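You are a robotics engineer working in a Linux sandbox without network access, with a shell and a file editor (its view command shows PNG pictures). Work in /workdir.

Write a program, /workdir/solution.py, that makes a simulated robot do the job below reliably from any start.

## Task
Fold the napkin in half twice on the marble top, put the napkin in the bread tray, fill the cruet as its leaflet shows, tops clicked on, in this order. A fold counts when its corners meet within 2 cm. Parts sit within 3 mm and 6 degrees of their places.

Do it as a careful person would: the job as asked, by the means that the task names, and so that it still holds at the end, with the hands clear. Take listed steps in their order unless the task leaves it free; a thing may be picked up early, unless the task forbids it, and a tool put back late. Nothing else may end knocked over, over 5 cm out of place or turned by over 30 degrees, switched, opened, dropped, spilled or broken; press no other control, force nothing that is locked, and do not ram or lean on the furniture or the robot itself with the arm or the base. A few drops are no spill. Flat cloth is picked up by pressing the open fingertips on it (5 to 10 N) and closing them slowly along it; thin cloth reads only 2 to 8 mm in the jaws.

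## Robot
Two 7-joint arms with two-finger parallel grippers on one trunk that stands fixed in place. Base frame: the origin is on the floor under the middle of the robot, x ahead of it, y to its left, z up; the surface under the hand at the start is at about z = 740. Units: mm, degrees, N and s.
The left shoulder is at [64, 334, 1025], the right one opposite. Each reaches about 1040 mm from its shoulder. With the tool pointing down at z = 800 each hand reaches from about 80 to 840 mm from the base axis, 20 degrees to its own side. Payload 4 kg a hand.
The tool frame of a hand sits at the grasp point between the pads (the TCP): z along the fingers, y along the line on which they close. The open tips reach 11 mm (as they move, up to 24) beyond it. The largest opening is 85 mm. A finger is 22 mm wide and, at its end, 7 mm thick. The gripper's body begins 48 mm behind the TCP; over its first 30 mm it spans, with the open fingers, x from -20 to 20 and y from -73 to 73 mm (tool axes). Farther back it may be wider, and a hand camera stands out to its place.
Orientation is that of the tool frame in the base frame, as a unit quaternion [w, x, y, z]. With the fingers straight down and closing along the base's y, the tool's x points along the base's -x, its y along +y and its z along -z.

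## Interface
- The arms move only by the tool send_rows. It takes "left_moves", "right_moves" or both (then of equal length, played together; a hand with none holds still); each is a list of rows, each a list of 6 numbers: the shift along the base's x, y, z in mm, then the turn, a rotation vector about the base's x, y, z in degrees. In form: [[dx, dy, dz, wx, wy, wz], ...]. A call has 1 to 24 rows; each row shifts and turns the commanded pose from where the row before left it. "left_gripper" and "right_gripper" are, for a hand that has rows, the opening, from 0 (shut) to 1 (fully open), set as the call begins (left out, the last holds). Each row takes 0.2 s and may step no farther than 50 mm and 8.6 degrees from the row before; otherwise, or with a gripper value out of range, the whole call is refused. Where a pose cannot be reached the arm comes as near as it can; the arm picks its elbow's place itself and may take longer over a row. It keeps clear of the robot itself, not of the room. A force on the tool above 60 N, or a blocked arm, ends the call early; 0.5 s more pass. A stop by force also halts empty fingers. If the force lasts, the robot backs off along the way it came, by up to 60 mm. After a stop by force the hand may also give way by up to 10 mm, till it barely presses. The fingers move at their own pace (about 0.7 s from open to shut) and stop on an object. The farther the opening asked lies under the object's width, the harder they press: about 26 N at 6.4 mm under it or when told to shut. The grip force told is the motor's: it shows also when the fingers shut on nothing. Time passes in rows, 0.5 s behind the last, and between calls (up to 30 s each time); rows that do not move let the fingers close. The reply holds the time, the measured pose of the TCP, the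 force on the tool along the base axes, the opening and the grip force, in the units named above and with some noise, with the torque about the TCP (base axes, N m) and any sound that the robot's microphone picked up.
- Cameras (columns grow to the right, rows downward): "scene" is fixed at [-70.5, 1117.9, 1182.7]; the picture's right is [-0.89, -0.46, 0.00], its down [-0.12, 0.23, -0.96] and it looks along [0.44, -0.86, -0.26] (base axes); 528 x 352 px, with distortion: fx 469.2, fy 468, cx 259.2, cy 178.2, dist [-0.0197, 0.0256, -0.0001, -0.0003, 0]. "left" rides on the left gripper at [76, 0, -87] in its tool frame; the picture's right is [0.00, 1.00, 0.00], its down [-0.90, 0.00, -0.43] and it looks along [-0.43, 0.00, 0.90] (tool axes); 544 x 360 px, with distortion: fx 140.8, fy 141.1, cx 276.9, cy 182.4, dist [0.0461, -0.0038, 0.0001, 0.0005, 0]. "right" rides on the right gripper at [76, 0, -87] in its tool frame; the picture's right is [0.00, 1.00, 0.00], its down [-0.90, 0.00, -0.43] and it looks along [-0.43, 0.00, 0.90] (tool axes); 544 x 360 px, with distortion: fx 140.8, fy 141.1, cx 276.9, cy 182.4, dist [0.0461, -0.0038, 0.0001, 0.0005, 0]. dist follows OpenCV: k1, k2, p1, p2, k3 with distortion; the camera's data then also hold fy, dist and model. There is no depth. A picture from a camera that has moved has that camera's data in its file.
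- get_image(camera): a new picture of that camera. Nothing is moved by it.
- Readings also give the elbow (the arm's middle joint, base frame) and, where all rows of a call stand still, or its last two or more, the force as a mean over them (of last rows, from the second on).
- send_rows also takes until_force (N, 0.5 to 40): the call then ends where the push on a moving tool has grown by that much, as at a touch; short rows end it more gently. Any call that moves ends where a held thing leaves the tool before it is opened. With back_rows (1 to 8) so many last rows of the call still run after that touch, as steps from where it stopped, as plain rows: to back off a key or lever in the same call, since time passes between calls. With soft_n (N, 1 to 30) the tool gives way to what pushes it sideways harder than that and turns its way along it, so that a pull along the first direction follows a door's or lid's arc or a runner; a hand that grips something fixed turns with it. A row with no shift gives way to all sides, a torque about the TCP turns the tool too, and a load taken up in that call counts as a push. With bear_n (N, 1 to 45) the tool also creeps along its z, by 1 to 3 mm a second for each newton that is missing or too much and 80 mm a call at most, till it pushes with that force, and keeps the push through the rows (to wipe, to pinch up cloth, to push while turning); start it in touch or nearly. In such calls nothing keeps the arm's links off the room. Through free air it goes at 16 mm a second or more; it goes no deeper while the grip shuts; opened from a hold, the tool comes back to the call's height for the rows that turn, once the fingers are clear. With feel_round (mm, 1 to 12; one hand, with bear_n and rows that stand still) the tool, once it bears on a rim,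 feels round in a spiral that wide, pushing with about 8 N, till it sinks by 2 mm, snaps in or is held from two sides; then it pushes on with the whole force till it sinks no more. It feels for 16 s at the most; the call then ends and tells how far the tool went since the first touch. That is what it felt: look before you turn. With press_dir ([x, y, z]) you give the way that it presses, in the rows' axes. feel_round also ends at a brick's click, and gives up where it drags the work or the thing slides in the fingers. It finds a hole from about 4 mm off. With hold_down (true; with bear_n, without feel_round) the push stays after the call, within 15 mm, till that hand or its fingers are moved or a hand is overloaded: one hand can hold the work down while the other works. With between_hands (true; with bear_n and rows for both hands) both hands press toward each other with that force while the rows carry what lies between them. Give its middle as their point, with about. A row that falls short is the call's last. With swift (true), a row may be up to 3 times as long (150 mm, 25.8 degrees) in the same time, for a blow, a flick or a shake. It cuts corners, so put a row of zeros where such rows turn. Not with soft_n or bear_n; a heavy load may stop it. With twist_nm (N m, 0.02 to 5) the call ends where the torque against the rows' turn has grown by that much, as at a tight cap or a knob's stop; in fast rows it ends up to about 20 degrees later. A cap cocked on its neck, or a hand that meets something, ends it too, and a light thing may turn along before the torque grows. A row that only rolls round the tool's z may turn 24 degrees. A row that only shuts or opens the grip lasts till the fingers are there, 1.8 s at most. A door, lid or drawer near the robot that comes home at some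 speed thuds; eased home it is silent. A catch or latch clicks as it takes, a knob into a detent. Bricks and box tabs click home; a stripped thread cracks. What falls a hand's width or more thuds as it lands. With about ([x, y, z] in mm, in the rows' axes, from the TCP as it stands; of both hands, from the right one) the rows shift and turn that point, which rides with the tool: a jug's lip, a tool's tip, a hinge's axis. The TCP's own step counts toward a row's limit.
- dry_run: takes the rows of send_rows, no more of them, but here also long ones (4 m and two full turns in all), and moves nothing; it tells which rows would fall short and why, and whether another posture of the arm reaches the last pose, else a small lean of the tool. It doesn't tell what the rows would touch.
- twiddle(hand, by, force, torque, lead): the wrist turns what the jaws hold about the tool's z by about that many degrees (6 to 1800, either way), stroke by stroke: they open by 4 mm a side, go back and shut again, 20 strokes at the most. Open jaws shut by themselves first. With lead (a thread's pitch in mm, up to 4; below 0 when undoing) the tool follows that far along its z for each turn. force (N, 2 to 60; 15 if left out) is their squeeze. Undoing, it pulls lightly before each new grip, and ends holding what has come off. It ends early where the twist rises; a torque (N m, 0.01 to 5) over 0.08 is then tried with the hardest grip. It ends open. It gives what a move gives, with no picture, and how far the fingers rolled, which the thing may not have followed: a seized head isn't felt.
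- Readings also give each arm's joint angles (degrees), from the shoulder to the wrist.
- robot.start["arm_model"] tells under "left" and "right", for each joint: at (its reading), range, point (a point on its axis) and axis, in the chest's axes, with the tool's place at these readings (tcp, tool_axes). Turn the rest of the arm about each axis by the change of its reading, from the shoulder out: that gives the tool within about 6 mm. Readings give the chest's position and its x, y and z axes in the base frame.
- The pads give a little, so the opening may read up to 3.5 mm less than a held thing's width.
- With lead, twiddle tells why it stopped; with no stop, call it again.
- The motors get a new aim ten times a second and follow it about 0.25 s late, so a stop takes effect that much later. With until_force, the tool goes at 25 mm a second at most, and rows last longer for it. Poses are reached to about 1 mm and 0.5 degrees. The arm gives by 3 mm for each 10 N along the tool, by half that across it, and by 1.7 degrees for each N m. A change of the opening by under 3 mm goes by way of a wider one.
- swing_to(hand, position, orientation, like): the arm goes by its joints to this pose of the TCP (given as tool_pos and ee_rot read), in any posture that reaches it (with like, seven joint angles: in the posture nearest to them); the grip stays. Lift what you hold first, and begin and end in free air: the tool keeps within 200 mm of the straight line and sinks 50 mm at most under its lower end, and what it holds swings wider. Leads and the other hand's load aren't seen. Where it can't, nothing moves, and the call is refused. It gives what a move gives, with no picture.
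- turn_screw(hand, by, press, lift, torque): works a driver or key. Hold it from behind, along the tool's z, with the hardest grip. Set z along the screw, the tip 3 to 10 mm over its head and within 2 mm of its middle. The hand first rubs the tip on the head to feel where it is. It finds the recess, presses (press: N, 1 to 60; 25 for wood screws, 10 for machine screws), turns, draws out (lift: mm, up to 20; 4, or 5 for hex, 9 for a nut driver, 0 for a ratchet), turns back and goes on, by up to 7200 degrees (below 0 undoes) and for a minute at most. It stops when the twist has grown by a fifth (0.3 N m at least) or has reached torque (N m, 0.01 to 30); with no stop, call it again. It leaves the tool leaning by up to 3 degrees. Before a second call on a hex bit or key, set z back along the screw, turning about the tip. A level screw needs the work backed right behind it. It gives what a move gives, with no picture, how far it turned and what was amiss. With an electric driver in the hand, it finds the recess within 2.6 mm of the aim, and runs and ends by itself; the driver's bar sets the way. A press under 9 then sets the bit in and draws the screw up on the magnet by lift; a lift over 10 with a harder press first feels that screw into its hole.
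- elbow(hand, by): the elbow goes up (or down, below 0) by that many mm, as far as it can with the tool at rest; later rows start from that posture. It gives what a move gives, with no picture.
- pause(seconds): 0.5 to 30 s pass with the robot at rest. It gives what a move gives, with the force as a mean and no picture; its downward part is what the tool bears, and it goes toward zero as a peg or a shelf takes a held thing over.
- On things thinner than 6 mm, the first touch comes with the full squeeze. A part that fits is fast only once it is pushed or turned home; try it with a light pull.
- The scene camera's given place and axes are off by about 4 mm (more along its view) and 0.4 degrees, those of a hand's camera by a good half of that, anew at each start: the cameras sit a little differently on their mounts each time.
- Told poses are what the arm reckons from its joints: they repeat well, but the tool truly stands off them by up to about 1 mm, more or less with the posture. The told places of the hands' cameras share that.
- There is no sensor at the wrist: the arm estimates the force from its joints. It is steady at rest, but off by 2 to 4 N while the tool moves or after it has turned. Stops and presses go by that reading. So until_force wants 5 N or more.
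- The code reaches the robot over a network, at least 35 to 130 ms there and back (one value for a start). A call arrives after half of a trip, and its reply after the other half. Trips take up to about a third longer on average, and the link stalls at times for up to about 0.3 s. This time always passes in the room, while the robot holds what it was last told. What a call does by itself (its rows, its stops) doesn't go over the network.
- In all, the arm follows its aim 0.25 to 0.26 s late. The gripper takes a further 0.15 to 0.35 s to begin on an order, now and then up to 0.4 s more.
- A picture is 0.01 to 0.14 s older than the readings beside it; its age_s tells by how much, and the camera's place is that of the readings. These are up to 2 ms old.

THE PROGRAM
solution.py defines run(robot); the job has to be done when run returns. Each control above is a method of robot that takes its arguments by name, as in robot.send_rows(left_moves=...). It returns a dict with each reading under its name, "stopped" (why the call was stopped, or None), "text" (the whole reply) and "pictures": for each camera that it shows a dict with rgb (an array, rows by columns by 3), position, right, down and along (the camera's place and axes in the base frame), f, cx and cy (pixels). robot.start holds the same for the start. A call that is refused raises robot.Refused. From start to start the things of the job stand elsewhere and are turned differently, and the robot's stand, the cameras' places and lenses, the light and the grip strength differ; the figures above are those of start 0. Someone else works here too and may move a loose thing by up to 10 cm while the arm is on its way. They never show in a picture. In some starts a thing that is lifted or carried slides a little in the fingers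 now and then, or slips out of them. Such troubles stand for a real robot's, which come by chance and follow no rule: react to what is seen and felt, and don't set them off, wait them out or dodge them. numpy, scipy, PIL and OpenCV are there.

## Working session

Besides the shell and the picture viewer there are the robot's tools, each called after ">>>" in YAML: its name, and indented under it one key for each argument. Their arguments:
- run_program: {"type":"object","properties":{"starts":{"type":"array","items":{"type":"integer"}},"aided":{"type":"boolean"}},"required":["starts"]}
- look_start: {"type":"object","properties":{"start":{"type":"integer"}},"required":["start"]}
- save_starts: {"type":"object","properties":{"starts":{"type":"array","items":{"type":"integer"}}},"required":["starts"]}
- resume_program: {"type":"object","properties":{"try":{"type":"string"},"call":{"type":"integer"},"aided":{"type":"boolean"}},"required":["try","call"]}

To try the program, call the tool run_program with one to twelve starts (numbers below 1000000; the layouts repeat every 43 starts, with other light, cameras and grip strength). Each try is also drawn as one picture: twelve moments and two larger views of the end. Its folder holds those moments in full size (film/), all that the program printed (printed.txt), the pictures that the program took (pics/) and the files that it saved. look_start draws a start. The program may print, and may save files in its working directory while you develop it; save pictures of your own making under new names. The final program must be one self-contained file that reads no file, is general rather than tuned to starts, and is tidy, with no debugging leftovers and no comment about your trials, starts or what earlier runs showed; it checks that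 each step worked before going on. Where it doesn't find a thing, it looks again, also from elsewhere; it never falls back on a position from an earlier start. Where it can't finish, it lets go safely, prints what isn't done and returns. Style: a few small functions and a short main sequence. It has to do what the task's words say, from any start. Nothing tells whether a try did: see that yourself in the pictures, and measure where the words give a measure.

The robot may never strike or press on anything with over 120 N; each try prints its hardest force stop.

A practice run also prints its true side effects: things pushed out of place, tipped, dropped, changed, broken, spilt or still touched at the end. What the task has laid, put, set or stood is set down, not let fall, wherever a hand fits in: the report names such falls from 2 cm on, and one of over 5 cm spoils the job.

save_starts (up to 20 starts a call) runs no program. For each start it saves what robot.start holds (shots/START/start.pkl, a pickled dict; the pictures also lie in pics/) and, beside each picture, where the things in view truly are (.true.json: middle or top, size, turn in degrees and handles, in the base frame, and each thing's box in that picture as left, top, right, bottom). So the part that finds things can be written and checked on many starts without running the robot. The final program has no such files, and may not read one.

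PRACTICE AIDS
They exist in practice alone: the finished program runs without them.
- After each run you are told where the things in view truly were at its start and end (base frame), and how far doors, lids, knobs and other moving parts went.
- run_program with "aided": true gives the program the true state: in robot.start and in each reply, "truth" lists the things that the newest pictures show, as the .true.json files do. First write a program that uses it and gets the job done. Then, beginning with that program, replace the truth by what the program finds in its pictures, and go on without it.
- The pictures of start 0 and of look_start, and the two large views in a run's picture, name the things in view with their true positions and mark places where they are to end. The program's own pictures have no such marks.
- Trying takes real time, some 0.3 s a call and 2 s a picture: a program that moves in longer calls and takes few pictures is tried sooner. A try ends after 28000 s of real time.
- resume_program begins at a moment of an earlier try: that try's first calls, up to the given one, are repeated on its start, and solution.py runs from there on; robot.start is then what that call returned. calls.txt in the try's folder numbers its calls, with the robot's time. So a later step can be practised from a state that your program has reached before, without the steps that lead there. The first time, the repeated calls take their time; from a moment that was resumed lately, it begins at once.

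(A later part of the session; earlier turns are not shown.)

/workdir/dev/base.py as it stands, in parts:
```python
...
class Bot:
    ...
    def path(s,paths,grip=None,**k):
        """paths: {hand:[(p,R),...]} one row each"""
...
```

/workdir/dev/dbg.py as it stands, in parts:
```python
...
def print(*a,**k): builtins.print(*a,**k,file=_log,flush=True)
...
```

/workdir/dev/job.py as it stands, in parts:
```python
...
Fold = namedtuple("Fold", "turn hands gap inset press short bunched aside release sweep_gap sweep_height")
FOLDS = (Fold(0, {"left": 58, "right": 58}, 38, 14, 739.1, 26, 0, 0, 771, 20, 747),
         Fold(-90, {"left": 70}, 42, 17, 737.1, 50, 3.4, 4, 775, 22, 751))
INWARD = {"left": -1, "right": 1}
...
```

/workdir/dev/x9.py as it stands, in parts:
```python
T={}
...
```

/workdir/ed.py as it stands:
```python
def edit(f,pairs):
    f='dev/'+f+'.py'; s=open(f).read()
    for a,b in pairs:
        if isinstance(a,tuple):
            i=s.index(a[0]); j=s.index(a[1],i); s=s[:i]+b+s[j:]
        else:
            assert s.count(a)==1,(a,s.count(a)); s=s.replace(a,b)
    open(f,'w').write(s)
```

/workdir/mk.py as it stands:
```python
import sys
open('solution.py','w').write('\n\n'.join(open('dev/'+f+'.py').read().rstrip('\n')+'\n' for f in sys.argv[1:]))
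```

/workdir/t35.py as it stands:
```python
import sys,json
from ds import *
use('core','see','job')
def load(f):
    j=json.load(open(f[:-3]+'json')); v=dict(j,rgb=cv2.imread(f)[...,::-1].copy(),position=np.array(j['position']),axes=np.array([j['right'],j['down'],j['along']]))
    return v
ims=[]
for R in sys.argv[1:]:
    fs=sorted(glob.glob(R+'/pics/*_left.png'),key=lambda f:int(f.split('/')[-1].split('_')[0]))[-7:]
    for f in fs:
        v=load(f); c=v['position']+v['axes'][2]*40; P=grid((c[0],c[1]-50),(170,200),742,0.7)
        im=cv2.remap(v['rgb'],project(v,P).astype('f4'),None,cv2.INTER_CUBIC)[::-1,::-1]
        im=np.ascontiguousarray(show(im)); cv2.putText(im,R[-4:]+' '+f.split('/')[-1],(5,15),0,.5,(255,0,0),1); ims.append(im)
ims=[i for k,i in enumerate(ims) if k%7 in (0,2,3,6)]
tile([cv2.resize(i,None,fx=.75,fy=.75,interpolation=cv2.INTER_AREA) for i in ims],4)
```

```bash
cd /workdir && cat > t40.py <<'E'
import glob,pickle,re,numpy as np,os
def heading(a): return np.array([np.cos(np.radians(a)),np.sin(np.radians(a)),0])
rows=[]
for R in sorted(glob.glob('runs/0[2-5]*')):
    if not os.path.exists(R+'/log.txt') or int(R[5:8])<25: continue
    L=[l for l in open(R+'/log.txt') if 'FOLD' in l and l.count('[')==4]
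    if not L: continue
    k=int(re.search(r'p(\d+)',L[-1]).group(1))
    try: (v,T,h,_),(v0,T0,h0,_)=[pickle.load(open(R+'/p%03d.pkl'%i,'rb')) for i in (k,k-1)]
    except Exception as e: continue
    pos,rot=v['tool']; ax=rot.as_matrix()
    if h!='left' or pos[2]>920: continue
    along=ax[:,1]*np.sign(-ax[1,1]); along[2]=0; left=np.cross([0,0,1],along); M=np.array([along,left,[0,0,1]])
    c=np.array(T['napkin']['own_corners']); c0=np.array(T0['napkin']['own_corners']); tip=pos-[0,0,24]
    a0,a3=M@(c[0]-tip),M@(c[3]-tip); b0,b3=M@(c0[0]-tip),M@(c0[3]-tip)
    # edge directions before the pinch: bottom layer runs square to its far edge
    e=c0[2]-c0[3]; ang=np.degrees(np.arctan2(e@left,e@along))
    mx=int(re.search(r'max (\d+)',L[-1]).group(1))
    rows.append((np.degrees(np.arctan2(-a3[0],a3[1])),R[5:],a3,a0,b3[:2],(b0-b3)[:2],ang,v['gap'],mx))
np.set_printoptions(precision=0,suppress=True,floatmode='fixed')
for r in sorted(rows,key=lambda r:r[0]): print('%3.0f %-14s c3 %s c0 %s before %s top %s %4.1f g%.1f max %d'%(r[0],r[1],*[np.round(x).astype(int).tolist() for x in r[2:6]],*r[6:]))
pickle.dump(rows,open('curl.pkl','wb'))
E
python3 t40.py
```

```text
-24 025_start8     c3 [30, 66, -8] c0 [46, 65, -21] before [-199, 55] top [5, 6]  3.2 g48.5 max 17
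-21 025_start15    c3 [28, 74, -13] c0 [35, 70, -19] before [-212, 42] top [30, 23]  6.4 g47.6 max 7
 -0 034_start10    c3 [0, 49, 25] c0 [7, 60, 32] before [-37, 69] top [3, 2]  0.3 g3.1 max 13
  3 025_start21    c3 [-4, 61, -35] c0 [4, 62, -37] before [-219, 40] top [2, 15]  6.6 g22.4 max 9
  6 028_start11    c3 [-8, 74, -123] c0 [-10, 7, -11] before [-8, 74] top [-31, -75] -2.4 g2.1 max 279
  7 041_start22    c3 [-6, 48, 22] c0 [-1, 63, 26] before [-39, 69] top [3, 3]  0.1 g3.3 max 16
  9 048_start438   c3 [-7, 46, 23] c0 [-2, 59, 27] before [-37, 66] top [4, 4]  0.6 g3.6 max 18
  9 041_start20    c3 [-7, 46, 20] c0 [-3, 62, 23] before [-38, 64] top [4, 4]  0.6 g3.6 max 19
  9 035_start26    c3 [-8, 47, 23] c0 [-1, 62, 27] before [-39, 67] top [3, 3]  0.5 g3.6 max 11
 10 048_start437   c3 [-8, 47, 26] c0 [1, 59, 33] before [-39, 69] top [2, 2]  0.2 g3.7 max 7
 10 025_start7     c3 [-12, 68, -29] c0 [-7, 68, -35] before [-226, 57] top [3, 4]  2.5 g21.6 max 36
 11 048_start446   c3 [-10, 50, 19] c0 [-3, 66, 21] before [-39, 72] top [2, 3]  0.1 g2.9 max 10
 13 045_start20    c3 [-10, 44, 22] c0 [-8, 59, 28] before [-37, 67] top [3, 3] -0.1 g3.1 max 11
 15 027_start11    c3 [-15, 56, -127] c0 [-22, 5, -11] before [-9, 69] top [-32, -82] -1.1 g1.5 max 263
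 15 056_start446   c3 [-13, 48, 22] c0 [-6, 62, 29] before [-39, 69] top [3, 3]  0.6 g3.2 max 8
 16 045_start85    c3 [-13, 47, 19] c0 [-10, 64, 21] before [-39, 70] top [2, 3]  0.2 g3.1 max 13
 18 035_start18    c3 [-15, 48, 16] c0 [-11, 66, 16] before [-39, 70] top [4, 4]  0.7 g3.5 max 14
 18 035_start38    c3 [-15, 46, 17] c0 [-12, 63, 17] before [-41, 67] top [3, 4]  0.3 g4.1 max 11
 19 041_start31    c3 [-16, 47, 17] c0 [-9, 63, 23] before [-38, 68] top [3, 4]  0.1 g4.0 max 8
 20 041_start29    c3 [-17, 46, 13] c0 [-15, 64, 15] before [-37, 68] top [3, 4]  0.7 g4.0 max 9
 21 034_start7     c3 [-22, 58, 7] c0 [-20, 62, 9] before [-42, 65] top [4, 4]  0.6 g5.3 max 7
 21 034_start11    c3 [-28, 73, -122] c0 [-21, 13, 1] before [-28, 73] top [-33, -70] -0.7 g2.1 max 292
 21 046_start433   c3 [-22, 57, 10] c0 [-19, 61, 14] before [-41, 66] top [4, 3]  0.1 g3.6 max 9
 21 025_start2     c3 [-21, 54, 10] c0 [-19, 62, 12] before [-20, 63] top [3, 7]  0.8 g5.2 max 9
 22 048_start447   c3 [-21, 53, 11] c0 [-19, 63, 14] before [-39, 62] top [5, 8]  0.8 g4.8 max 9
 22 046_start431   c3 [-22, 56, 6] c0 [-20, 61, 10] before [-39, 65] top [3, 4]  0.3 g5.3 max 9
 22 046_start436   c3 [-18, 45, 16] c0 [-23, 60, 15] before [-37, 68] top [3, 2]  0.7 g3.2 max 9
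 23 033_start131   c3 [-23, 55, 8] c0 [-19, 63, 13] before [-38, 65] top [4, 5]  0.8 g3.6 max 9
 23 033_start207   c3 [-24, 56, 7] c0 [-21, 60, 13] before [-42, 67] top [2, 3]  0.1 g5.0 max 9
 24 041_start32    c3 [-25, 56, 6] c0 [-22, 61, 10] before [-35, 66] top [3, 2]  0.0 g5.1 max 16
 24 032_start60    c3 [-25, 54, 11] c0 [-25, 61, 12] before [-20, 65] top [5, 7]  1.0 g5.3 max 8
 25 045_start76    c3 [-28, 61, 7] c0 [-23, 67, 13] before [-40, 71] top [2, 3]  0.4 g4.8 max 6
 25 027_start7     c3 [-26, 55, 7] c0 [-22, 59, 11] before [-19, 65] top [3, 1]  0.7 g5.3 max 10
 25 041_start30    c3 [-28, 59, 5] c0 [-23, 65, 12] before [-43, 71] top [4, 2]  0.4 g4.1 max 6
 25 046_start435   c3 [-24, 52, 9] c0 [-26, 59, 9] before [-37, 68] top [3, 3]  0.4 g4.4 max 8
 25 056_start27    c3 [-23, 48, 4] c0 [-3, 66, 26] before [-39, 72] top [2, 3]  0.3 g3.6 max 6
 25 032_start110   c3 [-29, 61, 5] c0 [-22, 68, 12] before [-19, 72] top [2, 3] -0.4 g4.8 max 8
 26 032_start118   c3 [-27, 56, 9] c0 [-23, 65, 14] before [-20, 65] top [4, 8]  1.3 g5.2 max 6
 26 032_start103   c3 [-26, 55, 8] c0 [-25, 59, 12] before [-19, 65] top [1, 3]  0.2 g3.6 max 12
 26 035_start7     c3 [-25, 52, 9] c0 [-24, 60, 11] before [-39, 67] top [3, 3]  0.4 g3.5 max 10
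 26 048_start448   c3 [-26, 55, 8] c0 [-25, 58, 12] before [-38, 65] top [3, 3]  0.4 g4.5 max 10
 26 046_start83    c3 [-27, 55, 9] c0 [-23, 61, 12] before [-39, 67] top [1, 1] -0.6 g3.6 max 10
 26 032_start48    c3 [-27, 55, 11] c0 [-23, 63, 15] before [-17, 68] top [3, 3]  0.3 g4.3 max 7
 26 046_start434   c3 [-30, 61, 8] c0 [-25, 67, 15] before [-41, 72] top [4, 2]  0.2 g3.9 max 8
 26 033_start168   c3 [-27, 54, 11] c0 [-26, 60, 13] before [-36, 66] top [4, 3]  0.6 g4.1 max 6
 27 041_start28    c3 [-29, 57, 2] c0 [-27, 61, 4] before [-42, 69] top [3, 2] -0.3 g3.9 max 10
 27 048_start444   c3 [-30, 60, 6] c0 [-26, 65, 12] before [-41, 70] top [2, 3] -0.2 g5.1 max 6
 27 034_start15    c3 [-31, 61, 7] c0 [-24, 68, 13] before [-41, 73] top [2, 2]  0.3 g3.6 max 7
 27 056_start1043  c3 [-30, 60, 0] c0 [-21, 63, 12] before [-41, 72] top [-1, -1] -0.4 g5.8 max 9
 27 056_start32    c3 [-28, 55, 6] c0 [-26, 60, 11] before [-38, 66] top [2, 3]  0.5 g5.6 max 11
 27 048_start443   c3 [-30, 59, 5] c0 [-22, 67, 13] before [-42, 69] top [3, 4]  0.5 g4.8 max 9
 27 033_start196   c3 [-23, 45, 8] c0 [-9, 63, 30] before [-39, 71] top [3, 4] -0.0 g4.0 max 9
 27 045_start77    c3 [-31, 59, 6] c0 [-24, 66, 13] before [-40, 71] top [2, 2]  0.2 g4.4 max 7
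 28 046_start430   c3 [-30, 57, 2] c0 [-28, 60, 11] before [-39, 69] top [-1, 2] -1.5 g4.4 max 13
 28 045_start78    c3 [-31, 57, 9] c0 [-25, 64, 15] before [-41, 69] top [4, 4]  0.2 g4.1 max 6
 29 025_start10    c3 [-29, 53, 2] c0 [-27, 57, 6] before [-14, 70] top [2, 0] -0.8 g5.3 max 12
 30 056_start1042  c3 [-25, 44, 7] c0 [-27, 63, 12] before [-37, 71] top [3, 4]  0.1 g4.1 max 12
 31 046_start432   c3 [-26, 44, 10] c0 [-9, 63, 30] before [-39, 72] top [4, 3]  0.0 g4.4 max 9
 31 032_start91    c3 [-33, 55, 2] c0 [-27, 64, 13] before [-20, 71] top [2, 2]  0.1 g4.8 max 8
 32 048_start441   c3 [-32, 51, 1] c0 [-30, 55, 8] before [-38, 67] top [-1, 0] -1.1 g4.8 max 13
 33 048_start445   c3 [-33, 51, 3] c0 [-23, 65, 16] before [-41, 69] top [3, 4]  0.4 g4.0 max 5
 34 034_start26    c3 [-35, 51, -3] c0 [-24, 57, 16] before [-40, 66] top [2, 1]  0.4 g4.8 max 19
 35 033_start174   c3 [-34, 48, 0] c0 [-24, 70, 15] before [-39, 67] top [5, 7]  1.4 g3.5 max 11
 36 032_start75    c3 [-36, 50, -4] c0 [-23, 60, 16] before [-18, 66] top [3, 4]  0.8 g4.8 max 11
 38 028_start39    c3 [-29, 38, 6] c0 [-27, 62, 15] before [-18, 68] top [2, 3]  0.3 g4.0 max 19
 38 033_start141   c3 [-40, 51, -1] c0 [-15, 68, 19] before [-31, 70] top [3, 4]  0.1 g4.3 max 9
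 39 048_start439   c3 [-36, 44, -2] c0 [-28, 62, 15] before [-43, 68] top [3, 5]  0.4 g3.4 max 9
 40 056_start22    c3 [-41, 48, -5] c0 [-15, 64, 19] before [-40, 68] top [2, 3]  0.5 g4.1 max 13
 41 025_start19    c3 [-43, 50, -5] c0 [-14, 68, 21] before [-18, 74] top [1, 1]  0.3 g3.6 max 8
 41 033_start153   c3 [-42, 48, -1] c0 [-15, 66, 21] before [-32, 71] top [4, 2] -0.2 g3.6 max 4
 41 048_start442   c3 [-43, 49, -2] c0 [-13, 65, 21] before [-42, 70] top [3, 3]  1.0 g3.6 max 7
 41 034_start19    c3 [-46, 52, -7] c0 [-19, 73, 15] before [-38, 74] top [2, 1]  0.7 g7.9 max 12
 41 034_start9     c3 [-42, 48, -11] c0 [-19, 66, 17] before [-37, 70] top [3, 1] -0.0 g4.8 max 15
 41 056_start161   c3 [-41, 47, -6] c0 [-10, 66, 22] before [-37, 67] top [2, 4]  0.3 g3.9 max 10
 42 035_start11    c3 [-38, 43, -5] c0 [-22, 64, 15] before [-33, 72] top [0, -1] -0.8 g3.6 max 5
 42 027_start25    c3 [-43, 47, -7] c0 [-16, 68, 17] before [-17, 72] top [3, 3]  0.2 g3.5 max 8
 43 035_start19    c3 [-44, 48, -6] c0 [-15, 68, 20] before [-38, 74] top [2, 3]  0.5 g3.2 max 12
 43 035_start41    c3 [-42, 45, -8] c0 [-20, 64, 18] before [-37, 67] top [4, 5]  0.4 g4.3 max 15
 44 045_start79    c3 [-44, 46, -6] c0 [-13, 67, 20] before [-37, 70] top [2, 3]  0.3 g4.0 max 10
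 45 033_start179   c3 [-44, 44, -8] c0 [-16, 68, 20] before [-36, 73] top [3, 3]  0.2 g3.9 max 13
 46 034_start8     c3 [-39, 38, -2] c0 [-32, 59, 16] before [-39, 68] top [3, 4]  0.1 g2.8 max 15
 48 027_start16    c3 [-45, 41, -17] c0 [-20, 67, 16] before [-18, 73] top [3, 2]  0.6 g4.9 max 11
 48 048_start440   c3 [-41, 37, 0] c0 [-31, 60, 16] before [-36, 67] top [2, 4]  0.3 g3.2 max 5
 49 033_start184   c3 [-45, 39, -18] c0 [-16, 66, 19] before [-40, 70] top [3, 4]  0.6 g4.9 max 9
 52 045_start161   c3 [-36, 28, -27] c0 [-33, 58, 25] before [-37, 75] top [2, 2]  0.3 g2.7 max 8
 54 056_start85    c3 [-34, 25, -30] c0 [-37, 52, 17] before [-36, 73] top [2, 2]  0.4 g3.6 max 6
 54 041_start24    c3 [-48, 35, -15] c0 [-26, 60, 17] before [-37, 71] top [2, 0] -0.3 g3.5 max 12
 61 033_start164   c3 [-53, 30, -18] c0 [-34, 51, 4] before [-38, 65] top [2, 4] -0.5 g3.3 max 13
 62 035_start27    c3 [-52, 28, -15] c0 [-33, 59, 13] before [-43, 74] top [2, 2]  0.1 g3.1 max 7
 63 032_start98    c3 [-30, 15, -33] c0 [-37, 42, 13] before [-15, 69] top [3, 1]  0.0 g3.2 max 99
 73 025_start9     c3 [-60, 18, -20] c0 [32, 69, -11] before [-194, 4] top [-2, 37] 14.9 g48.1 max 107
 75 025_start11    c3 [-281, 74, -36] c0 [-41, -2, -40] before [-281, 74] top [0, -84] -1.7 g21.7 max 282
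124 032_start67    c3 [-23, -16, -48] c0 [-49, 42, -8] before [-15, 69] top [3, 3]  0.1 g3.9 max 124
```

```bash
cd /workdir && python3 - <<'E'
from ed import *
edit('job',[('Fold(-90, {"left": 70}','Fold(-90, {"left": 58}')])
E
python3 mk.py core see job dbg x10
```

```text
(no output)
```

>>> run_program:
  starts: [1048,1054,85,161,164,24,27,98,1042,446]
  aided: true

```text
start 1048: the program ran to its end; ended at 221 s after 130 calls; force stops 0; side effects: none; picture: runs/067_start1048/film.png
truly, at the start (base frame, mm): napkin middle [540.0, 40.0, 741.0], its own corners [[378.0, 167.0, 741.0], [406.0, -115.0, 741.0], [703.0, -94.0, 741.0], [675.0, 194.0, 741.0]], 99% lying open; marble top top [643.0, -15.0, 740.0], turned -90.0 degrees; tray top [610.0, 327.0, 745.0], turned -119.0 degrees; cruet stand middle [649.0, -234.0, 751.0], turned 125.0 degrees; oil bottle middle [509.0, -340.0, 791.0], turned 13.0 degrees; salt shaker middle [716.0, -452.0, 775.0], turned 43.0 degrees; chilli pot middle [441.0, -367.0, 767.0], turned -79.0 degrees; cheese pot middle [362.0, -353.0, 767.0], turned -81.0 degrees; bottle cap middle [732.0, -378.0, 748.0], turned 52.0 degrees; shaker top middle [381.0, -188.0, 749.0], turned 22.0 degrees; chilli pot lid middle [508.0, -276.0, 747.0], turned 173.0 degrees; cheese pot lid middle [461.0, -433.0, 747.0], turned -9.0 degrees; bread tray middle [610.0, 327.0, 757.0], turned -119.0 degrees
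truly, at the end (base frame, mm): napkin middle [639.0, 358.0, 748.0], its own corners [[670.0, 262.0, 750.0], [667.0, 265.0, 746.0], [669.0, 265.0, 746.0], [674.0, 264.0, 752.0]], 26% lying open; marble top top [643.0, -15.0, 740.0], turned -90.0 degrees; tray top [631.0, 355.0, 745.0], turned -117.0 degrees; cruet stand middle [649.0, -234.0, 751.0], turned 125.0 degrees; oil bottle middle [509.0, -340.0, 791.0], turned 13.0 degrees; salt shaker middle [716.0, -452.0, 775.0], turned 43.0 degrees; chilli pot middle [441.0, -367.0, 767.0], turned -79.0 degrees; cheese pot middle [362.0, -353.0, 767.0], turned -81.0 degrees; bottle cap middle [732.0, -378.0, 748.0], turned 52.0 degrees; shaker top middle [381.0, -188.0, 749.0], turned 22.0 degrees; chilli pot lid middle [508.0, -276.0, 747.0], turned 173.0 degrees; cheese pot lid middle [461.0, -433.0, 747.0], turned -9.0 degrees; bread tray middle [631.0, 355.0, 757.0], turned -117.0 degrees; label middle [588.0, 548.0, 816.0], turned -90.0 degrees; label feeder middle [641.0, 548.0, 777.0], turned -90.0 degrees; mailer right inner wall middle [456.0, 624.0, 741.0], turned to 0.0 degrees (shut 90.0, open 0.0)
truly, parts that move: mailer right inner wall turns from 90 (shut) to 0 (open) degrees: 0 at the start, 0 to 0 on the way, 0 at the end; mailer right lid wing turns from 90 (shut) to 0 (open) degrees: 0 at the start, 0 to 0 on the way, 0 at the end

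start 1054: the program ran to its end; ended at 266 s after 160 calls; force stops 0; side effects: none; picture: runs/067_start1054/film.png
truly, at the start (base frame, mm): napkin middle [648.0, 29.0, 741.0], its own corners [[491.0, 161.0, 741.0], [508.0, -121.0, 741.0], [805.0, -111.0, 741.0], [787.0, 186.0, 741.0]], 100% lying open; marble top top [743.0, -15.0, 740.0], turned -90.0 degrees; tray top [535.0, 332.0, 745.0], turned -87.0 degrees; cruet stand middle [740.0, -283.0, 751.0], turned -89.0 degrees; oil bottle middle [524.0, -360.0, 791.0], turned 127.0 degrees; salt shaker middle [458.0, -105.0, 775.0], turned 30.0 degrees; chilli pot middle [705.0, -402.0, 767.0], turned -136.0 degrees; cheese pot middle [611.0, -218.0, 767.0], turned 172.0 degrees; bottle cap middle [503.0, -245.0, 748.0], turned 173.0 degrees; shaker top middle [618.0, -327.0, 749.0], turned -63.0 degrees; chilli pot lid middle [636.0, -427.0, 747.0], turned 96.0 degrees; cheese pot lid middle [699.0, -162.0, 747.0], turned 86.0 degrees; bread tray middle [535.0, 332.0, 757.0], turned -87.0 degrees
truly, at the end (base frame, mm): napkin middle [538.0, 337.0, 748.0], its own corners [[609.0, 265.0, 749.0], [608.0, 270.0, 746.0], [609.0, 271.0, 746.0], [610.0, 267.0, 752.0]], 25% lying open; marble top top [743.0, -15.0, 740.0], turned -90.0 degrees; tray top [535.0, 332.0, 745.0], turned -87.0 degrees; cruet stand middle [740.0, -283.0, 751.0], turned -89.0 degrees; oil bottle middle [524.0, -360.0, 791.0], turned 127.0 degrees; salt shaker middle [454.0, -416.0, 775.0], turned 78.0 degrees; chilli pot middle [705.0, -402.0, 767.0], turned -136.0 degrees; cheese pot middle [611.0, -218.0, 767.0], turned 172.0 degrees; bottle cap middle [503.0, -245.0, 748.0], turned 173.0 degrees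; shaker top middle [618.0, -327.0, 749.0], turned -63.0 degrees; chilli pot lid middle [636.0, -427.0, 747.0], turned 96.0 degrees; cheese pot lid middle [699.0, -162.0, 747.0], turned 86.0 degrees; bread tray middle [535.0, 332.0, 757.0], turned -87.0 degrees; label middle [688.0, 548.0, 816.0], turned -90.0 degrees; mailer right inner wall middle [555.0, 624.0, 741.0], turned to 0.0 degrees (shut 90.0, open 0.0); label feeder middle [741.0, 548.0, 777.0], turned -90.0 degrees
truly, parts that move: mailer right inner wall turns from 90 (shut) to 0 (open) degrees: 0 at the start, 0 to 0 on the way, 0 at the end; mailer right wall top turns from 90 (shut) to 0 (open) degrees: 0 at the start, 0 to 0 on the way, 0 at the end

start 85: the program ran to its end; ended at 319 s after 195 calls; force stops 0; side effects: none; picture: runs/067_start85/film.png
truly, at the start (base frame, mm): napkin middle [534.0, 6.0, 741.0], its own corners [[373.0, 134.0, 741.0], [398.0, -148.0, 741.0], [695.0, -130.0, 741.0], [669.0, 166.0, 741.0]], 100% lying open; marble top top [643.0, -15.0, 740.0], turned -90.0 degrees; tray top [493.0, 309.0, 745.0], turned -97.0 degrees; cruet stand middle [656.0, -323.0, 751.0], turned -97.0 degrees; oil bottle middle [531.0, -285.0, 791.0], turned 107.0 degrees; salt shaker middle [518.0, -194.0, 775.0], turned -74.0 degrees; chilli pot middle [358.0, -172.0, 767.0], turned 60.0 degrees; cheese pot middle [343.0, -319.0, 767.0], turned -156.0 degrees; bottle cap middle [445.0, -455.0, 748.0], turned -56.0 degrees; shaker top middle [643.0, -435.0, 749.0], turned -7.0 degrees; chilli pot lid middle [627.0, -185.0, 747.0], turned 91.0 degrees; cheese pot lid middle [492.0, -390.0, 747.0], turned -89.0 degrees; bread tray middle [493.0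, 309.0, 757.0], turned -97.0 degrees
truly, at the end (base frame, mm): napkin middle [499.0, 314.0, 748.0], its own corners [[560.0, 235.0, 753.0], [557.0, 234.0, 746.0], [558.0, 235.0, 746.0], [562.0, 239.0, 754.0]], 26% lying open; marble top top [643.0, -15.0, 740.0], turned -90.0 degrees; tray top [493.0, 309.0, 745.0], turned -97.0 degrees; cruet stand middle [656.0, -323.0, 751.0], turned -97.0 degrees; oil bottle middle [531.0, -285.0, 791.0], turned 107.0 degrees; salt shaker middle [360.0, -411.0, 775.0], turned -45.0 degrees; chilli pot middle [431.0, -249.0, 767.0], turned 60.0 degrees; cheese pot middle [343.0, -319.0, 767.0], turned -156.0 degrees; bottle cap middle [445.0, -455.0, 748.0], turned -56.0 degrees; shaker top middle [643.0, -435.0, 749.0], turned -7.0 degrees; chilli pot lid middle [627.0, -185.0, 747.0], turned 91.0 degrees; cheese pot lid middle [492.0, -390.0, 747.0], turned -89.0 degrees; bread tray middle [493.0, 309.0, 757.0], turned -97.0 degrees; label feeder middle [641.0, 548.0, 777.0], turned -90.0 degrees; cruet leaflet middle [854.0, -242.0, 873.0], turned -92.0 degrees
truly, parts that move: mailer right inner wall turns from 90 (shut) to 0 (open) degrees: 0 at the start, 0 to 0 on the way, 0 at the end

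start 161: the program ran to its end; ended at 232 s after 127 calls; force stops 0; side effects: none; picture: runs/067_start161/film.png
truly, at the start (base frame, mm): napkin middle [534.0, 5.0, 741.0], its own corners [[368.0, 126.0, 741.0], [405.0, -155.0, 741.0], [701.0, -124.0, 741.0], [661.0, 171.0, 741.0]], 100% lying open; marble top top [593.0, -15.0, 740.0], turned -90.0 degrees; tray top [499.0, 291.0, 745.0], turned -95.0 degrees; cruet stand middle [574.0, -372.0, 751.0], turned 108.0 degrees; oil bottle middle [302.0, -117.0, 791.0], turned 70.0 degrees; salt shaker middle [386.0, -202.0, 775.0], turned -71.0 degrees; chilli pot middle [350.0, -279.0, 767.0], turned -133.0 degrees; cheese pot middle [457.0, -203.0, 767.0], turned -128.0 degrees; bottle cap middle [592.0, -250.0, 748.0], turned 78.0 degrees; shaker top middle [297.0, -374.0, 749.0], turned 69.0 degrees; chilli pot lid middle [426.0, -329.0, 747.0], turned -27.0 degrees; cheese pot lid middle [452.0, -400.0, 747.0], turned 83.0 degrees; bread tray middle [499.0, 291.0, 757.0], turned -95.0 degrees
truly, at the end (base frame, mm): napkin middle [507.0, 305.0, 748.0], its own corners [[578.0, 234.0, 751.0], [576.0, 233.0, 746.0], [577.0, 235.0, 746.0], [580.0, 238.0, 754.0]], 25% lying open; marble top top [593.0, -15.0, 740.0], turned -90.0 degrees; tray top [500.0, 302.0, 745.0], turned -94.0 degrees; cruet stand middle [574.0, -372.0, 751.0], turned 108.0 degrees; oil bottle middle [302.0, -117.0, 791.0], turned 70.0 degrees; salt shaker middle [386.0, -202.0, 775.0], turned -71.0 degrees; chilli pot middle [350.0, -279.0, 767.0], turned -133.0 degrees; cheese pot middle [457.0, -203.0, 767.0], turned -128.0 degrees; bottle cap middle [592.0, -250.0, 748.0], turned 78.0 degrees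; shaker top middle [297.0, -374.0, 749.0], turned 69.0 degrees; chilli pot lid middle [426.0, -329.0, 747.0], turned -27.0 degrees; cheese pot lid middle [452.0, -400.0, 747.0], turned 83.0 degrees; bread tray middle [500.0, 302.0, 757.0], turned -94.0 degrees; label middle [538.0, 548.0, 816.0], turned -90.0 degrees; label feeder middle [591.0, 548.0, 777.0], turned -90.0 degrees; mailer right inner wall middle [405.0, 624.0, 741.0], turned to 0.0 degrees (shut 90.0, open 0.0)
truly, parts that move: mailer right inner wall turns from 90 (shut) to 0 (open) degrees: 0 at the start, 0 to 0 on the way, 0 at the end; mailer right wall top turns from 90 (shut) to 0 (open) degrees: 0 at the start, 0 to 0 on the way, 0 at the end

start 164: the program ran to its end; ended at 227 s after 125 calls; force stops 0; side effects: none; picture: runs/067_start164/film.png
truly, at the start (base frame, mm): napkin middle [623.0, 32.0, 741.0], its own corners [[458.0, 154.0, 741.0], [493.0, -127.0, 741.0], [789.0, -98.0, 741.0], [752.0, 197.0, 741.0]], 100% lying open; marble top top [743.0, -15.0, 740.0], turned -90.0 degrees; tray top [737.0, 362.0, 745.0], turned -95.0 degrees; cruet stand middle [780.0, -278.0, 751.0], turned -24.0 degrees; oil bottle middle [634.0, -231.0, 791.0], turned -42.0 degrees; salt shaker middle [463.0, -404.0, 775.0], turned -148.0 degrees; chilli pot middle [580.0, -349.0, 767.0], turned -130.0 degrees; cheese pot middle [439.0, -238.0, 767.0], turned 6.0 degrees; bottle cap middle [564.0, -159.0, 748.0], turned -172.0 degrees; shaker top middle [556.0, -435.0, 749.0], turned 87.0 degrees; chilli pot lid middle [557.0, -270.0, 747.0], turned -40.0 degrees; cheese pot lid middle [679.0, -407.0, 747.0], turned -165.0 degrees
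truly, at the end (base frame, mm): napkin middle [740.0, 353.0, 748.0], its own corners [[664.0, 286.0, 750.0], [667.0, 291.0, 747.0], [667.0, 291.0, 746.0], [667.0, 283.0, 749.0]], 26% lying open; marble top top [743.0, -15.0, 740.0], turned -90.0 degrees; tray top [737.0, 362.0, 745.0], turned -95.0 degrees; cruet stand middle [780.0, -278.0, 751.0], turned -24.0 degrees; oil bottle middle [634.0, -231.0, 791.0], turned -42.0 degrees; salt shaker middle [463.0, -404.0, 775.0], turned -148.0 degrees; chilli pot middle [580.0, -349.0, 767.0], turned -130.0 degrees; cheese pot middle [439.0, -238.0, 767.0], turned 6.0 degrees; bottle cap middle [564.0, -159.0, 748.0], turned -172.0 degrees; shaker top middle [556.0, -435.0, 749.0], turned 87.0 degrees; chilli pot lid middle [557.0, -270.0, 747.0], turned -40.0 degrees; cheese pot lid middle [679.0, -407.0, 747.0], turned -165.0 degrees; bread tray middle [737.0, 362.0, 757.0], turned -95.0 degrees; label middle [688.0, 548.0, 816.0], turned -90.0 degrees; mailer right inner wall middle [555.0, 624.0, 741.0], turned to 0.0 degrees (shut 90.0, open 0.0); label feeder middle [741.0, 548.0, 777.0], turned -90.0 degrees
truly, parts that move: mailer right inner wall turns from 90 (shut) to 0 (open) degrees: 0 at the start, 0 to 0 on the way, 0 at the end; mailer right wall top turns from 90 (shut) to 0 (open) degrees: 0 at the start, 0 to 0 on the way, 0 at the end; mailer right lid wing turns from 90 (shut) to 0 (open) degrees: 0 at the start, 0 to 0 on the way, 0 at the end

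start 24: the program ran to its end; ended at 228 s after 129 calls; force stops 0; side effects: none; picture: runs/067_start24/film.png
truly, at the start (base frame, mm): napkin middle [542.0, 45.0, 741.0], its own corners [[382.0, 174.0, 741.0], [405.0, -107.0, 741.0], [702.0, -92.0, 741.0], [678.0, 205.0, 741.0]], 100% lying open; marble top top [593.0, -15.0, 740.0], turned -90.0 degrees; tray top [487.0, 304.0, 745.0], turned -71.0 degrees; cruet stand middle [636.0, -335.0, 751.0], turned -177.0 degrees; oil bottle middle [521.0, -234.0, 791.0], turned -78.0 degrees; salt shaker middle [453.0, -376.0, 775.0], turned -96.0 degrees; chilli pot middle [318.0, -382.0, 767.0], turned -8.0 degrees; cheese pot middle [347.0, -138.0, 767.0], turned -99.0 degrees; bottle cap middle [449.0, -240.0, 748.0], turned 160.0 degrees; shaker top middle [572.0, -165.0, 749.0], turned 17.0 degrees; chilli pot lid middle [472.0, -300.0, 747.0], turned 0.0 degrees; cheese pot lid middle [335.0, -227.0, 747.0], turned 25.0 degrees; bread tray middle [487.0, 304.0, 757.0], turned -71.0 degrees; cruet leaflet middle [820.0, -116.0, 873.0], turned -89.0 degrees; label middle [538.0, 548.0, 816.0], turned -90.0 degrees
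truly, at the end (base frame, mm): napkin middle [472.0, 318.0, 749.0], its own corners [[548.0, 259.0, 760.0], [540.0, 256.0, 760.0], [541.0, 256.0, 753.0], [551.0, 262.0, 759.0]], 26% lying open; marble top top [593.0, -15.0, 740.0], turned -90.0 degrees; tray top [476.0, 334.0, 745.0], turned -72.0 degrees; cruet stand middle [636.0, -335.0, 751.0], turned -177.0 degrees; oil bottle middle [521.0, -234.0, 791.0], turned -78.0 degrees; salt shaker middle [453.0, -376.0, 775.0], turned -96.0 degrees; chilli pot middle [318.0, -382.0, 767.0], turned -8.0 degrees; cheese pot middle [347.0, -138.0, 767.0], turned -99.0 degrees; bottle cap middle [449.0, -240.0, 748.0], turned 160.0 degrees; shaker top middle [572.0, -165.0, 749.0], turned 17.0 degrees; chilli pot lid middle [472.0, -300.0, 747.0], turned 0.0 degrees; cheese pot lid middle [335.0, -227.0, 747.0], turned 25.0 degrees; bread tray middle [476.0, 334.0, 757.0], turned -72.0 degrees; label middle [538.0, 548.0, 816.0], turned -90.0 degrees; label feeder middle [591.0, 548.0, 777.0], turned -90.0 degrees; mailer right inner wall middle [406.0, 624.0, 741.0], turned to 0.0 degrees (shut 90.0, open 0.0)
truly, parts that move: mailer right inner wall turns from 90 (shut) to 0 (open) degrees: 0 at the start, 0 to 0 on the way, 0 at the end; mailer right back ear turns from 90 (shut) to 0 (open) degrees: 0 at the start, 0 to 0 on the way, 0 at the end

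start 27: the program ran to its end; ended at 209 s after 120 calls; force stops 0; side effects: none; picture: runs/067_start27/film.png
truly, at the start (base frame, mm): napkin middle [565.0, 11.0, 741.0], its own corners [[405.0, 141.0, 741.0], [427.0, -141.0, 741.0], [725.0, -127.0, 741.0], [701.0, 170.0, 741.0]], 99% lying open; marble top top [643.0, -15.0, 740.0], turned -90.0 degrees; tray top [642.0, 347.0, 745.0], turned -103.0 degrees; cruet stand middle [631.0, -239.0, 751.0], turned 175.0 degrees; oil bottle middle [365.0, -381.0, 791.0], turned 36.0 degrees; salt shaker middle [459.0, -200.0, 775.0], turned 14.0 degrees; chilli pot middle [478.0, -328.0, 767.0], turned -37.0 degrees; cheese pot middle [374.0, -452.0, 767.0], turned -42.0 degrees; bottle cap middle [382.0, -171.0, 748.0], turned -49.0 degrees; shaker top middle [372.0, -264.0, 749.0], turned 127.0 degrees; chilli pot lid middle [710.0, -360.0, 747.0], turned -180.0 degrees; cheese pot lid middle [615.0, -431.0, 747.0], turned 50.0 degrees; bread tray middle [642.0, 347.0, 757.0], turned -103.0 degrees
truly, at the end (base frame, mm): napkin middle [648.0, 341.0, 748.0], its own corners [[572.0, 275.0, 750.0], [573.0, 277.0, 746.0], [574.0, 276.0, 746.0], [576.0, 272.0, 752.0]], 26% lying open; marble top top [643.0, -15.0, 740.0], turned -90.0 degrees; tray top [642.0, 347.0, 745.0], turned -103.0 degrees; cruet stand middle [631.0, -239.0, 751.0], turned 175.0 degrees; oil bottle middle [365.0, -381.0, 791.0], turned 36.0 degrees; salt shaker middle [459.0, -200.0, 775.0], turned 14.0 degrees; chilli pot middle [478.0, -328.0, 767.0], turned -37.0 degrees; cheese pot middle [374.0, -452.0, 767.0], turned -42.0 degrees; bottle cap middle [382.0, -171.0, 748.0], turned -49.0 degrees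; shaker top middle [372.0, -264.0, 749.0], turned 127.0 degrees; chilli pot lid middle [710.0, -360.0, 747.0], turned -180.0 degrees; cheese pot lid middle [615.0, -431.0, 747.0], turned 50.0 degrees; bread tray middle [642.0, 347.0, 757.0], turned -103.0 degrees; label middle [588.0, 548.0, 816.0], turned -90.0 degrees; label feeder middle [641.0, 548.0, 777.0], turned -90.0 degrees; mailer right inner wall middle [455.0, 624.0, 741.0], turned to 0.0 degrees (shut 90.0, open 0.0)
truly, parts that move: mailer right inner wall turns from 90 (shut) to 0 (open) degrees: 0 at the start, 0 to 0 on the way, 0 at the end; mailer right lid wing turns from 90 (shut) to 0 (open) degrees: 0 at the start, 0 to 0 on the way, 0 at the end

start 98: the program ran to its end; ended at 226 s after 132 calls; force stops 0; side effects: none; picture: runs/067_start98/film.png
truly, at the start (base frame, mm): napkin middle [584.0, 27.0, 741.0], its own corners [[422.0, 154.0, 741.0], [450.0, -128.0, 741.0], [747.0, -107.0, 741.0], [717.0, 190.0, 741.0]], 100% lying open; marble top top [643.0, -15.0, 740.0], turned -90.0 degrees; tray top [472.0, 288.0, 745.0], turned -91.0 degrees; cruet stand middle [663.0, -267.0, 751.0], turned -14.0 degrees; oil bottle middle [393.0, -352.0, 791.0], turned -79.0 degrees; salt shaker middle [521.0, -200.0, 775.0], turned -160.0 degrees; chilli pot middle [535.0, -281.0, 767.0], turned 5.0 degrees; cheese pot middle [639.0, -399.0, 767.0], turned -162.0 degrees; bottle cap middle [574.0, -426.0, 748.0], turned -95.0 degrees; shaker top middle [517.0, -371.0, 749.0], turned 91.0 degrees; chilli pot lid middle [395.0, -216.0, 747.0], turned 146.0 degrees; cheese pot lid middle [439.0, -438.0, 747.0], turned -14.0 degrees; bread tray middle [472.0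, 288.0, 757.0], turned -91.0 degrees
truly, at the end (base frame, mm): napkin middle [473.0, 312.0, 748.0], its own corners [[531.0, 228.0, 748.0], [536.0, 240.0, 746.0], [538.0, 240.0, 746.0], [530.0, 228.0, 753.0]], 26% lying open; marble top top [643.0, -15.0, 740.0], turned -90.0 degrees; tray top [471.0, 310.0, 745.0], turned -92.0 degrees; cruet stand middle [663.0, -267.0, 751.0], turned -14.0 degrees; oil bottle middle [393.0, -352.0, 791.0], turned -79.0 degrees; salt shaker middle [521.0, -200.0, 775.0], turned -160.0 degrees; chilli pot middle [535.0, -281.0, 767.0], turned 5.0 degrees; cheese pot middle [639.0, -399.0, 767.0], turned -162.0 degrees; bottle cap middle [574.0, -426.0, 748.0], turned -95.0 degrees; shaker top middle [517.0, -371.0, 749.0], turned 91.0 degrees; chilli pot lid middle [395.0, -216.0, 747.0], turned 146.0 degrees; cheese pot lid middle [439.0, -438.0, 747.0], turned -14.0 degrees; bread tray middle [471.0, 310.0, 757.0], turned -92.0 degrees; label feeder middle [641.0, 548.0, 777.0], turned -90.0 degrees; mailer right inner wall middle [456.0, 624.0, 741.0], turned to 0.0 degrees (shut 90.0, open 0.0)
truly, parts that move: mailer right inner wall turns from 90 (shut) to 0 (open) degrees: 0 at the start, 0 to 0 on the way, 0 at the end

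start 1042: the program ran to its end; ended at 208 s after 122 calls; force stops 0; side effects: none; picture: runs/067_start1042/film.png
truly, at the start (base frame, mm): napkin middle [515.0, -90.0, 741.0], its own corners [[356.0, 40.0, 741.0], [377.0, -241.0, 741.0], [675.0, -227.0, 741.0], [651.0, 70.0, 741.0]], 99% lying open; marble top top [592.0, -115.0, 740.0], turned -90.0 degrees; tray top [483.0, 247.0, 745.0], turned -98.0 degrees; cruet stand middle [599.0, -355.0, 751.0], turned 164.0 degrees; oil bottle middle [558.0, -490.0, 791.0], turned 64.0 degrees; salt shaker middle [442.0, -397.0, 775.0], turned -146.0 degrees; chilli pot middle [412.0, -271.0, 767.0], turned 20.0 degrees; cheese pot middle [365.0, -356.0, 767.0], turned -97.0 degrees; bottle cap middle [329.0, -272.0, 748.0], turned 165.0 degrees; shaker top middle [364.0, -470.0, 749.0], turned -58.0 degrees; chilli pot lid middle [295.0, -546.0, 747.0], turned 134.0 degrees; cheese pot lid middle [462.0, -534.0, 747.0], turned 67.0 degrees; cruet leaflet middle [812.0, -240.0, 873.0], turned -92.0 degrees; bread tray middle [483.0, 247.0, 757.0], turned -98.0 degrees
truly, at the end (base frame, mm): napkin middle [485.0, 232.0, 751.0], its own corners [[530.0, 150.0, 752.0], [535.0, 146.0, 746.0], [540.0, 145.0, 746.0], [531.0, 153.0, 753.0]], 26% lying open; marble top top [592.0, -115.0, 740.0], turned -90.0 degrees; tray top [483.0, 247.0, 745.0], turned -98.0 degrees; cruet stand middle [599.0, -355.0, 751.0], turned 164.0 degrees; oil bottle middle [558.0, -490.0, 791.0], turned 64.0 degrees; salt shaker middle [442.0, -397.0, 775.0], turned -146.0 degrees; chilli pot middle [412.0, -271.0, 767.0], turned 20.0 degrees; cheese pot middle [365.0, -356.0, 767.0], turned -97.0 degrees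; bottle cap middle [329.0, -272.0, 748.0], turned 165.0 degrees; shaker top middle [364.0, -470.0, 749.0], turned -58.0 degrees; chilli pot lid middle [295.0, -546.0, 747.0], turned 134.0 degrees; cheese pot lid middle [462.0, -534.0, 747.0], turned 67.0 degrees; label middle [538.0, 448.0, 816.0], turned -90.0 degrees; bread tray middle [483.0, 247.0, 757.0], turned -98.0 degrees; label feeder middle [591.0, 448.0, 777.0], turned -90.0 degrees; mailer right inner wall middle [406.0, 524.0, 741.0], turned to 0.0 degrees (shut 90.0, open 0.0)
truly, parts that move: mailer right inner wall turns from 90 (shut) to 0 (open) degrees: 0 at the start, 0 to 0 on the way, 0 at the end

start 446: the program ran to its end; ended at 233 s after 130 calls; force stops 0; side effects: none; picture: runs/067_start446/film.png
truly, at the start (base frame, mm): napkin middle [540.0, 40.0, 741.0], its own corners [[378.0, 167.0, 741.0], [406.0, -115.0, 741.0], [703.0, -94.0, 741.0], [675.0, 194.0, 741.0]], 99% lying open; marble top top [643.0, -15.0, 740.0], turned -90.0 degrees; tray top [610.0, 327.0, 745.0], turned -119.0 degrees; cruet stand middle [649.0, -234.0, 751.0], turned 125.0 degrees; oil bottle middle [509.0, -340.0, 791.0], turned 13.0 degrees; salt shaker middle [716.0, -452.0, 775.0], turned 43.0 degrees; chilli pot middle [441.0, -367.0, 767.0], turned -79.0 degrees; cheese pot middle [362.0, -353.0, 767.0], turned -81.0 degrees; bottle cap middle [732.0, -378.0, 748.0], turned 52.0 degrees; shaker top middle [381.0, -188.0, 749.0], turned 22.0 degrees; chilli pot lid middle [508.0, -276.0, 747.0], turned 173.0 degrees; cheese pot lid middle [461.0, -433.0, 747.0], turned -9.0 degrees; bread tray middle [610.0, 327.0, 757.0], turned -119.0 degrees
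truly, at the end (base frame, mm): napkin middle [645.0, 362.0, 748.0], its own corners [[684.0, 270.0, 749.0], [683.0, 270.0, 746.0], [685.0, 271.0, 746.0], [687.0, 272.0, 752.0]], 25% lying open; marble top top [643.0, -15.0, 740.0], turned -90.0 degrees; tray top [634.0, 356.0, 745.0], turned -116.0 degrees; cruet stand middle [649.0, -234.0, 751.0], turned 125.0 degrees; oil bottle middle [509.0, -340.0, 791.0], turned 13.0 degrees; salt shaker middle [716.0, -452.0, 775.0], turned 43.0 degrees; chilli pot middle [441.0, -367.0, 767.0], turned -79.0 degrees; cheese pot middle [362.0, -353.0, 767.0], turned -81.0 degrees; bottle cap middle [732.0, -378.0, 748.0], turned 52.0 degrees; shaker top middle [381.0, -188.0, 749.0], turned 22.0 degrees; chilli pot lid middle [508.0, -276.0, 747.0], turned 173.0 degrees; cheese pot lid middle [461.0, -433.0, 747.0], turned -9.0 degrees; bread tray middle [634.0, 356.0, 757.0], turned -116.0 degrees; label middle [588.0, 548.0, 816.0], turned -90.0 degrees; label feeder middle [641.0, 548.0, 777.0], turned -90.0 degrees; mailer right inner wall middle [456.0, 624.0, 741.0], turned to 0.0 degrees (shut 90.0, open 0.0)
truly, parts that move: mailer right inner wall turns from 90 (shut) to 0 (open) degrees: 0 at the start, 0 to 0 on the way, 0 at the end; mailer right lid wing turns from 90 (shut) to 0 (open) degrees: 0 at the start, 0 to 0 on the way, 0 at the end
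```

```bash
cd /workdir && python3 mk.py core see job; sed -i "s#runs/0\[2-5\]\*#runs/067*#" t40.py; python3 t40.py; grep -H "FOLD\|TRAY\|STOP\|pinch" runs/067*/log.txt | cut -c14-190; python3 t35.py runs/067_start{1048,1054,85}
```

```text
 22 067_start446   c3 [-21, 52, 8] c0 [-18, 56, 12] before [-38, 58] top [2, 3]  0.3 g5.0 max 9
 23 067_start1054  c3 [-21, 49, 9] c0 [-18, 54, 13] before [-41, 57] top [3, 4]  0.7 g5.2 max 8
 23 067_start1048  c3 [-23, 52, 7] c0 [-19, 56, 12] before [-40, 60] top [3, 1]  0.4 g5.1 max 8
 24 067_start98    c3 [-22, 49, 8] c0 [-19, 54, 12] before [-40, 56] top [4, 4]  0.7 g5.2 max 13
 28 067_start161   c3 [-24, 45, 10] c0 [-20, 52, 14] before [-36, 56] top [2, 4]  0.3 g3.5 max 10
 29 067_start164   c3 [-26, 47, 8] c0 [-23, 52, 13] before [-44, 58] top [2, 2]  0.5 g4.8 max 7
 38 067_start1042  c3 [-32, 42, 5] c0 [-9, 57, 21] before [-37, 60] top [3, 3]  0.3 g3.6 max 15
 38 067_start24    c3 [-34, 43, 3] c0 [-9, 55, 23] before [-38, 61] top [4, 3]  0.3 g4.0 max 14
 39 067_start85    c3 [-33, 42, 4] c0 [-9, 55, 19] before [-37, 60] top [2, 1]  0.1 g3.6 max 11
 39 067_start27    c3 [-34, 42, 4] c0 [-13, 55, 19] before [-40, 60] top [3, 1]  0.1 g3.6 max 13
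t1042/log.txt:115 p22 pinch True [2.0, 2.0]
t1042/log.txt:129 p24 FOLD pull 0 [[3, -3, 0], [-1, 1, 2]] max 4 751.0 0.52
t1042/log.txt:147 p26 pinch True [3.6]
t1042/log.txt:160 p27 FOLD pull 0 [[-1, 1, 1], [0, 5, 9], [3, 11, 10]] max 15 756.0 0.27
t1042/log.txt:186 p31 pinch True [1.5]
t1042/log.txt:203 p31 TRAY [-149.2    0. ] [[-5, 0, 0], [-11, 2, 6], [-11, 6, 7]] max 13 765.0 0.26 off [  2. -15.]
t1048/log.txt:131 p25 pinch True [2.1, 2.1]
t1048/log.txt:144 p27 FOLD pull 0 [[1, -3, 0], [-2, 1, 3]] max 3 752.0 0.51
t1048/log.txt:163 p29 pinch True [5.1]
t1048/log.txt:176 p30 FOLD pull 0 [[-2, 2, 1], [2, 0, 3], [3, 4, 7]] max 8 755.0 0.27
t1048/log.txt:198 p34 pinch True [2.4]
t1048/log.txt:216 p34 TRAY [-169.    0.] [[-2, -1, 0], [3, -2, 4], [5, 2, 6]] max 9 760.0 0.26 off [8. 3.]
t1054/log.txt:169 p31 pinch True [2.0, 2.0]
t1054/log.txt:184 p33 FOLD pull 50 [[4, -3, 0], [-1, 1, 3]] max 5 753.0 0.52
t1054/log.txt:206 p36 pinch True [5.2]
t1054/log.txt:220 p37 FOLD pull 0 [[-1, 3, 1], [4, -3, 4], [2, 0, 5]] max 8 757.0 0.27
t1054/log.txt:245 p42 pinch True [2.3]
t1054/log.txt:262 p42 TRAY [-140.3    0. ] [[-1, -1, 0], [1, -6, 3], [1, -4, 6]] max 7 764.0 0.25 off [3. 5.]
t161/log.txt:139 p23 pinch True [2.0, 2.0]
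t161/log.txt:152 p25 FOLD pull 0 [[4, -2, 1], [0, 1, 2]] max 4 754.0 0.51
t161/log.txt:172 p27 pinch True [3.5]
t161/log.txt:186 p28 FOLD pull 0 [[-1, 1, 1], [2, 3, 5], [2, 6, 9]] max 10 757.0 0.27
t161/log.txt:210 p32 pinch True [3.1]
t161/log.txt:227 p32 TRAY [-145.7    0. ] [[-1, -2, 0], [1, -1, 5], [2, 4, 8]] max 10 768.0 0.25 off [7. 3.]
t164/log.txt:120 p22 pinch True [2.1, 2.1]
t164/log.txt:136 p24 FOLD pull 30 [[2, -2, 0], [0, 1, 2]] max 2 752.0 0.51
t164/log.txt:159 p27 pinch True [4.8]
t164/log.txt:173 p28 FOLD pull 0 [[-2, 2, 1], [3, -2, 3], [4, 2, 6]] max 7 757.0 0.26
t164/log.txt:199 p33 pinch True [3.3]
t164/log.txt:219 p33 TRAY [-228.4    8. ] [[0, 0, 1], [5, -3, 4], [8, 0, 3]] max 8 770.0 0.26 off [ 3. -9.]
t24/log.txt:136 p23 pinch True [2.0, 2.4]
t24/log.txt:150 p25 FOLD pull 0 [[3, -4, 0], [-3, 1, 3]] max 5 751.0 0.52
t24/log.txt:171 p27 pinch True [4.0]
t24/log.txt:184 p28 FOLD pull 0 [[-1, 1, 1], [3, 5, 6], [5, 11, 9]] max 14 756.0 0.27
t24/log.txt:206 p32 pinch True [2.0]
t24/log.txt:224 p32 TRAY [-127.4    0. ] [[-1, 0, 7], [7, 2, 7], [11, 5, 6]] max 13 764.0 0.26 off [ -4. -16.]
t27/log.txt:106 p22 pinch True [1.9, 1.9]
t27/log.txt:120 p24 FOLD pull 0 [[1, -3, 0], [-1, 1, 3]] max 3 751.0 0.52
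t27/log.txt:140 p26 pinch True [3.6]
t27/log.txt:154 p27 FOLD pull 0 [[-1, 2, 1], [1, 2, 6], [4, 9, 10]] max 13 758.0 0.27
t27/log.txt:181 p31 pinch True [2.9]
t27/log.txt:201 p31 TRAY [-234.7    0. ] [[-1, -1, 0], [1, -2, 4], [4, 3, 6]] max 8 764.0 0.26 off [ 6. -6.]
t446/log.txt:139 p25 pinch True [2.2, 2.2]
t446/log.txt:153 p27 FOLD pull 0 [[3, -2, 0], [-1, 1, 3]] max 3 751.0 0.51
t446/log.txt:174 p29 pinch True [5.0]
t446/log.txt:187 p30 FOLD pull 0 [[-2, 2, 1], [2, 4, 5], [4, 7, 6]] max 9 754.0 0.27
t446/log.txt:210 p34 pinch True [2.5]
t446/log.txt:227 p34 TRAY [-167.5    0. ] [[-1, -2, 0], [0, -1, 3], [1, 2, 6]] max 7 768.0 0.25 off [11.  6.]
t85/log.txt:227 p40 pinch True [2.1, 2.1]
t85/log.txt:242 p42 FOLD pull 0 [[1, -2, 0], [-1, 1, 3]] max 3 752.0 0.52
t85/log.txt:262 p44 pinch True [3.6]
t85/log.txt:275 p45 FOLD pull 0 [[-1, 2, 1], [2, 4, 7], [4, 9, 7]] max 11 756.0 0.27
t85/log.txt:298 p49 pinch True [2.9]
t85/log.txt:314 p49 TRAY [-149.    0.] [[-1, -1, 0], [2, 0, 7], [3, 5, 8]] max 10 760.0 0.26 off [6. 5.]
t98/log.txt:133 p25 pinch True [2.0, 2.4]
t98/log.txt:148 p27 FOLD pull 0 [[4, -4, 0], [-2, 1, 3]] max 5 751.0 0.52
t98/log.txt:166 p29 pinch True [5.2]
t98/log.txt:180 p30 FOLD pull 0 [[-2, 1, 1], [3, -11, 3], [1, -9, 7]] max 13 758.0 0.27
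t98/log.txt:206 p35 pinch True [2.8]
t98/log.txt:222 p35 TRAY [-141.7    0. ] [[-2, 0, 0], [-6, -13, 2], [-7, -13, 7]] max 16 763.0 0.26 off [2. 2.]
```

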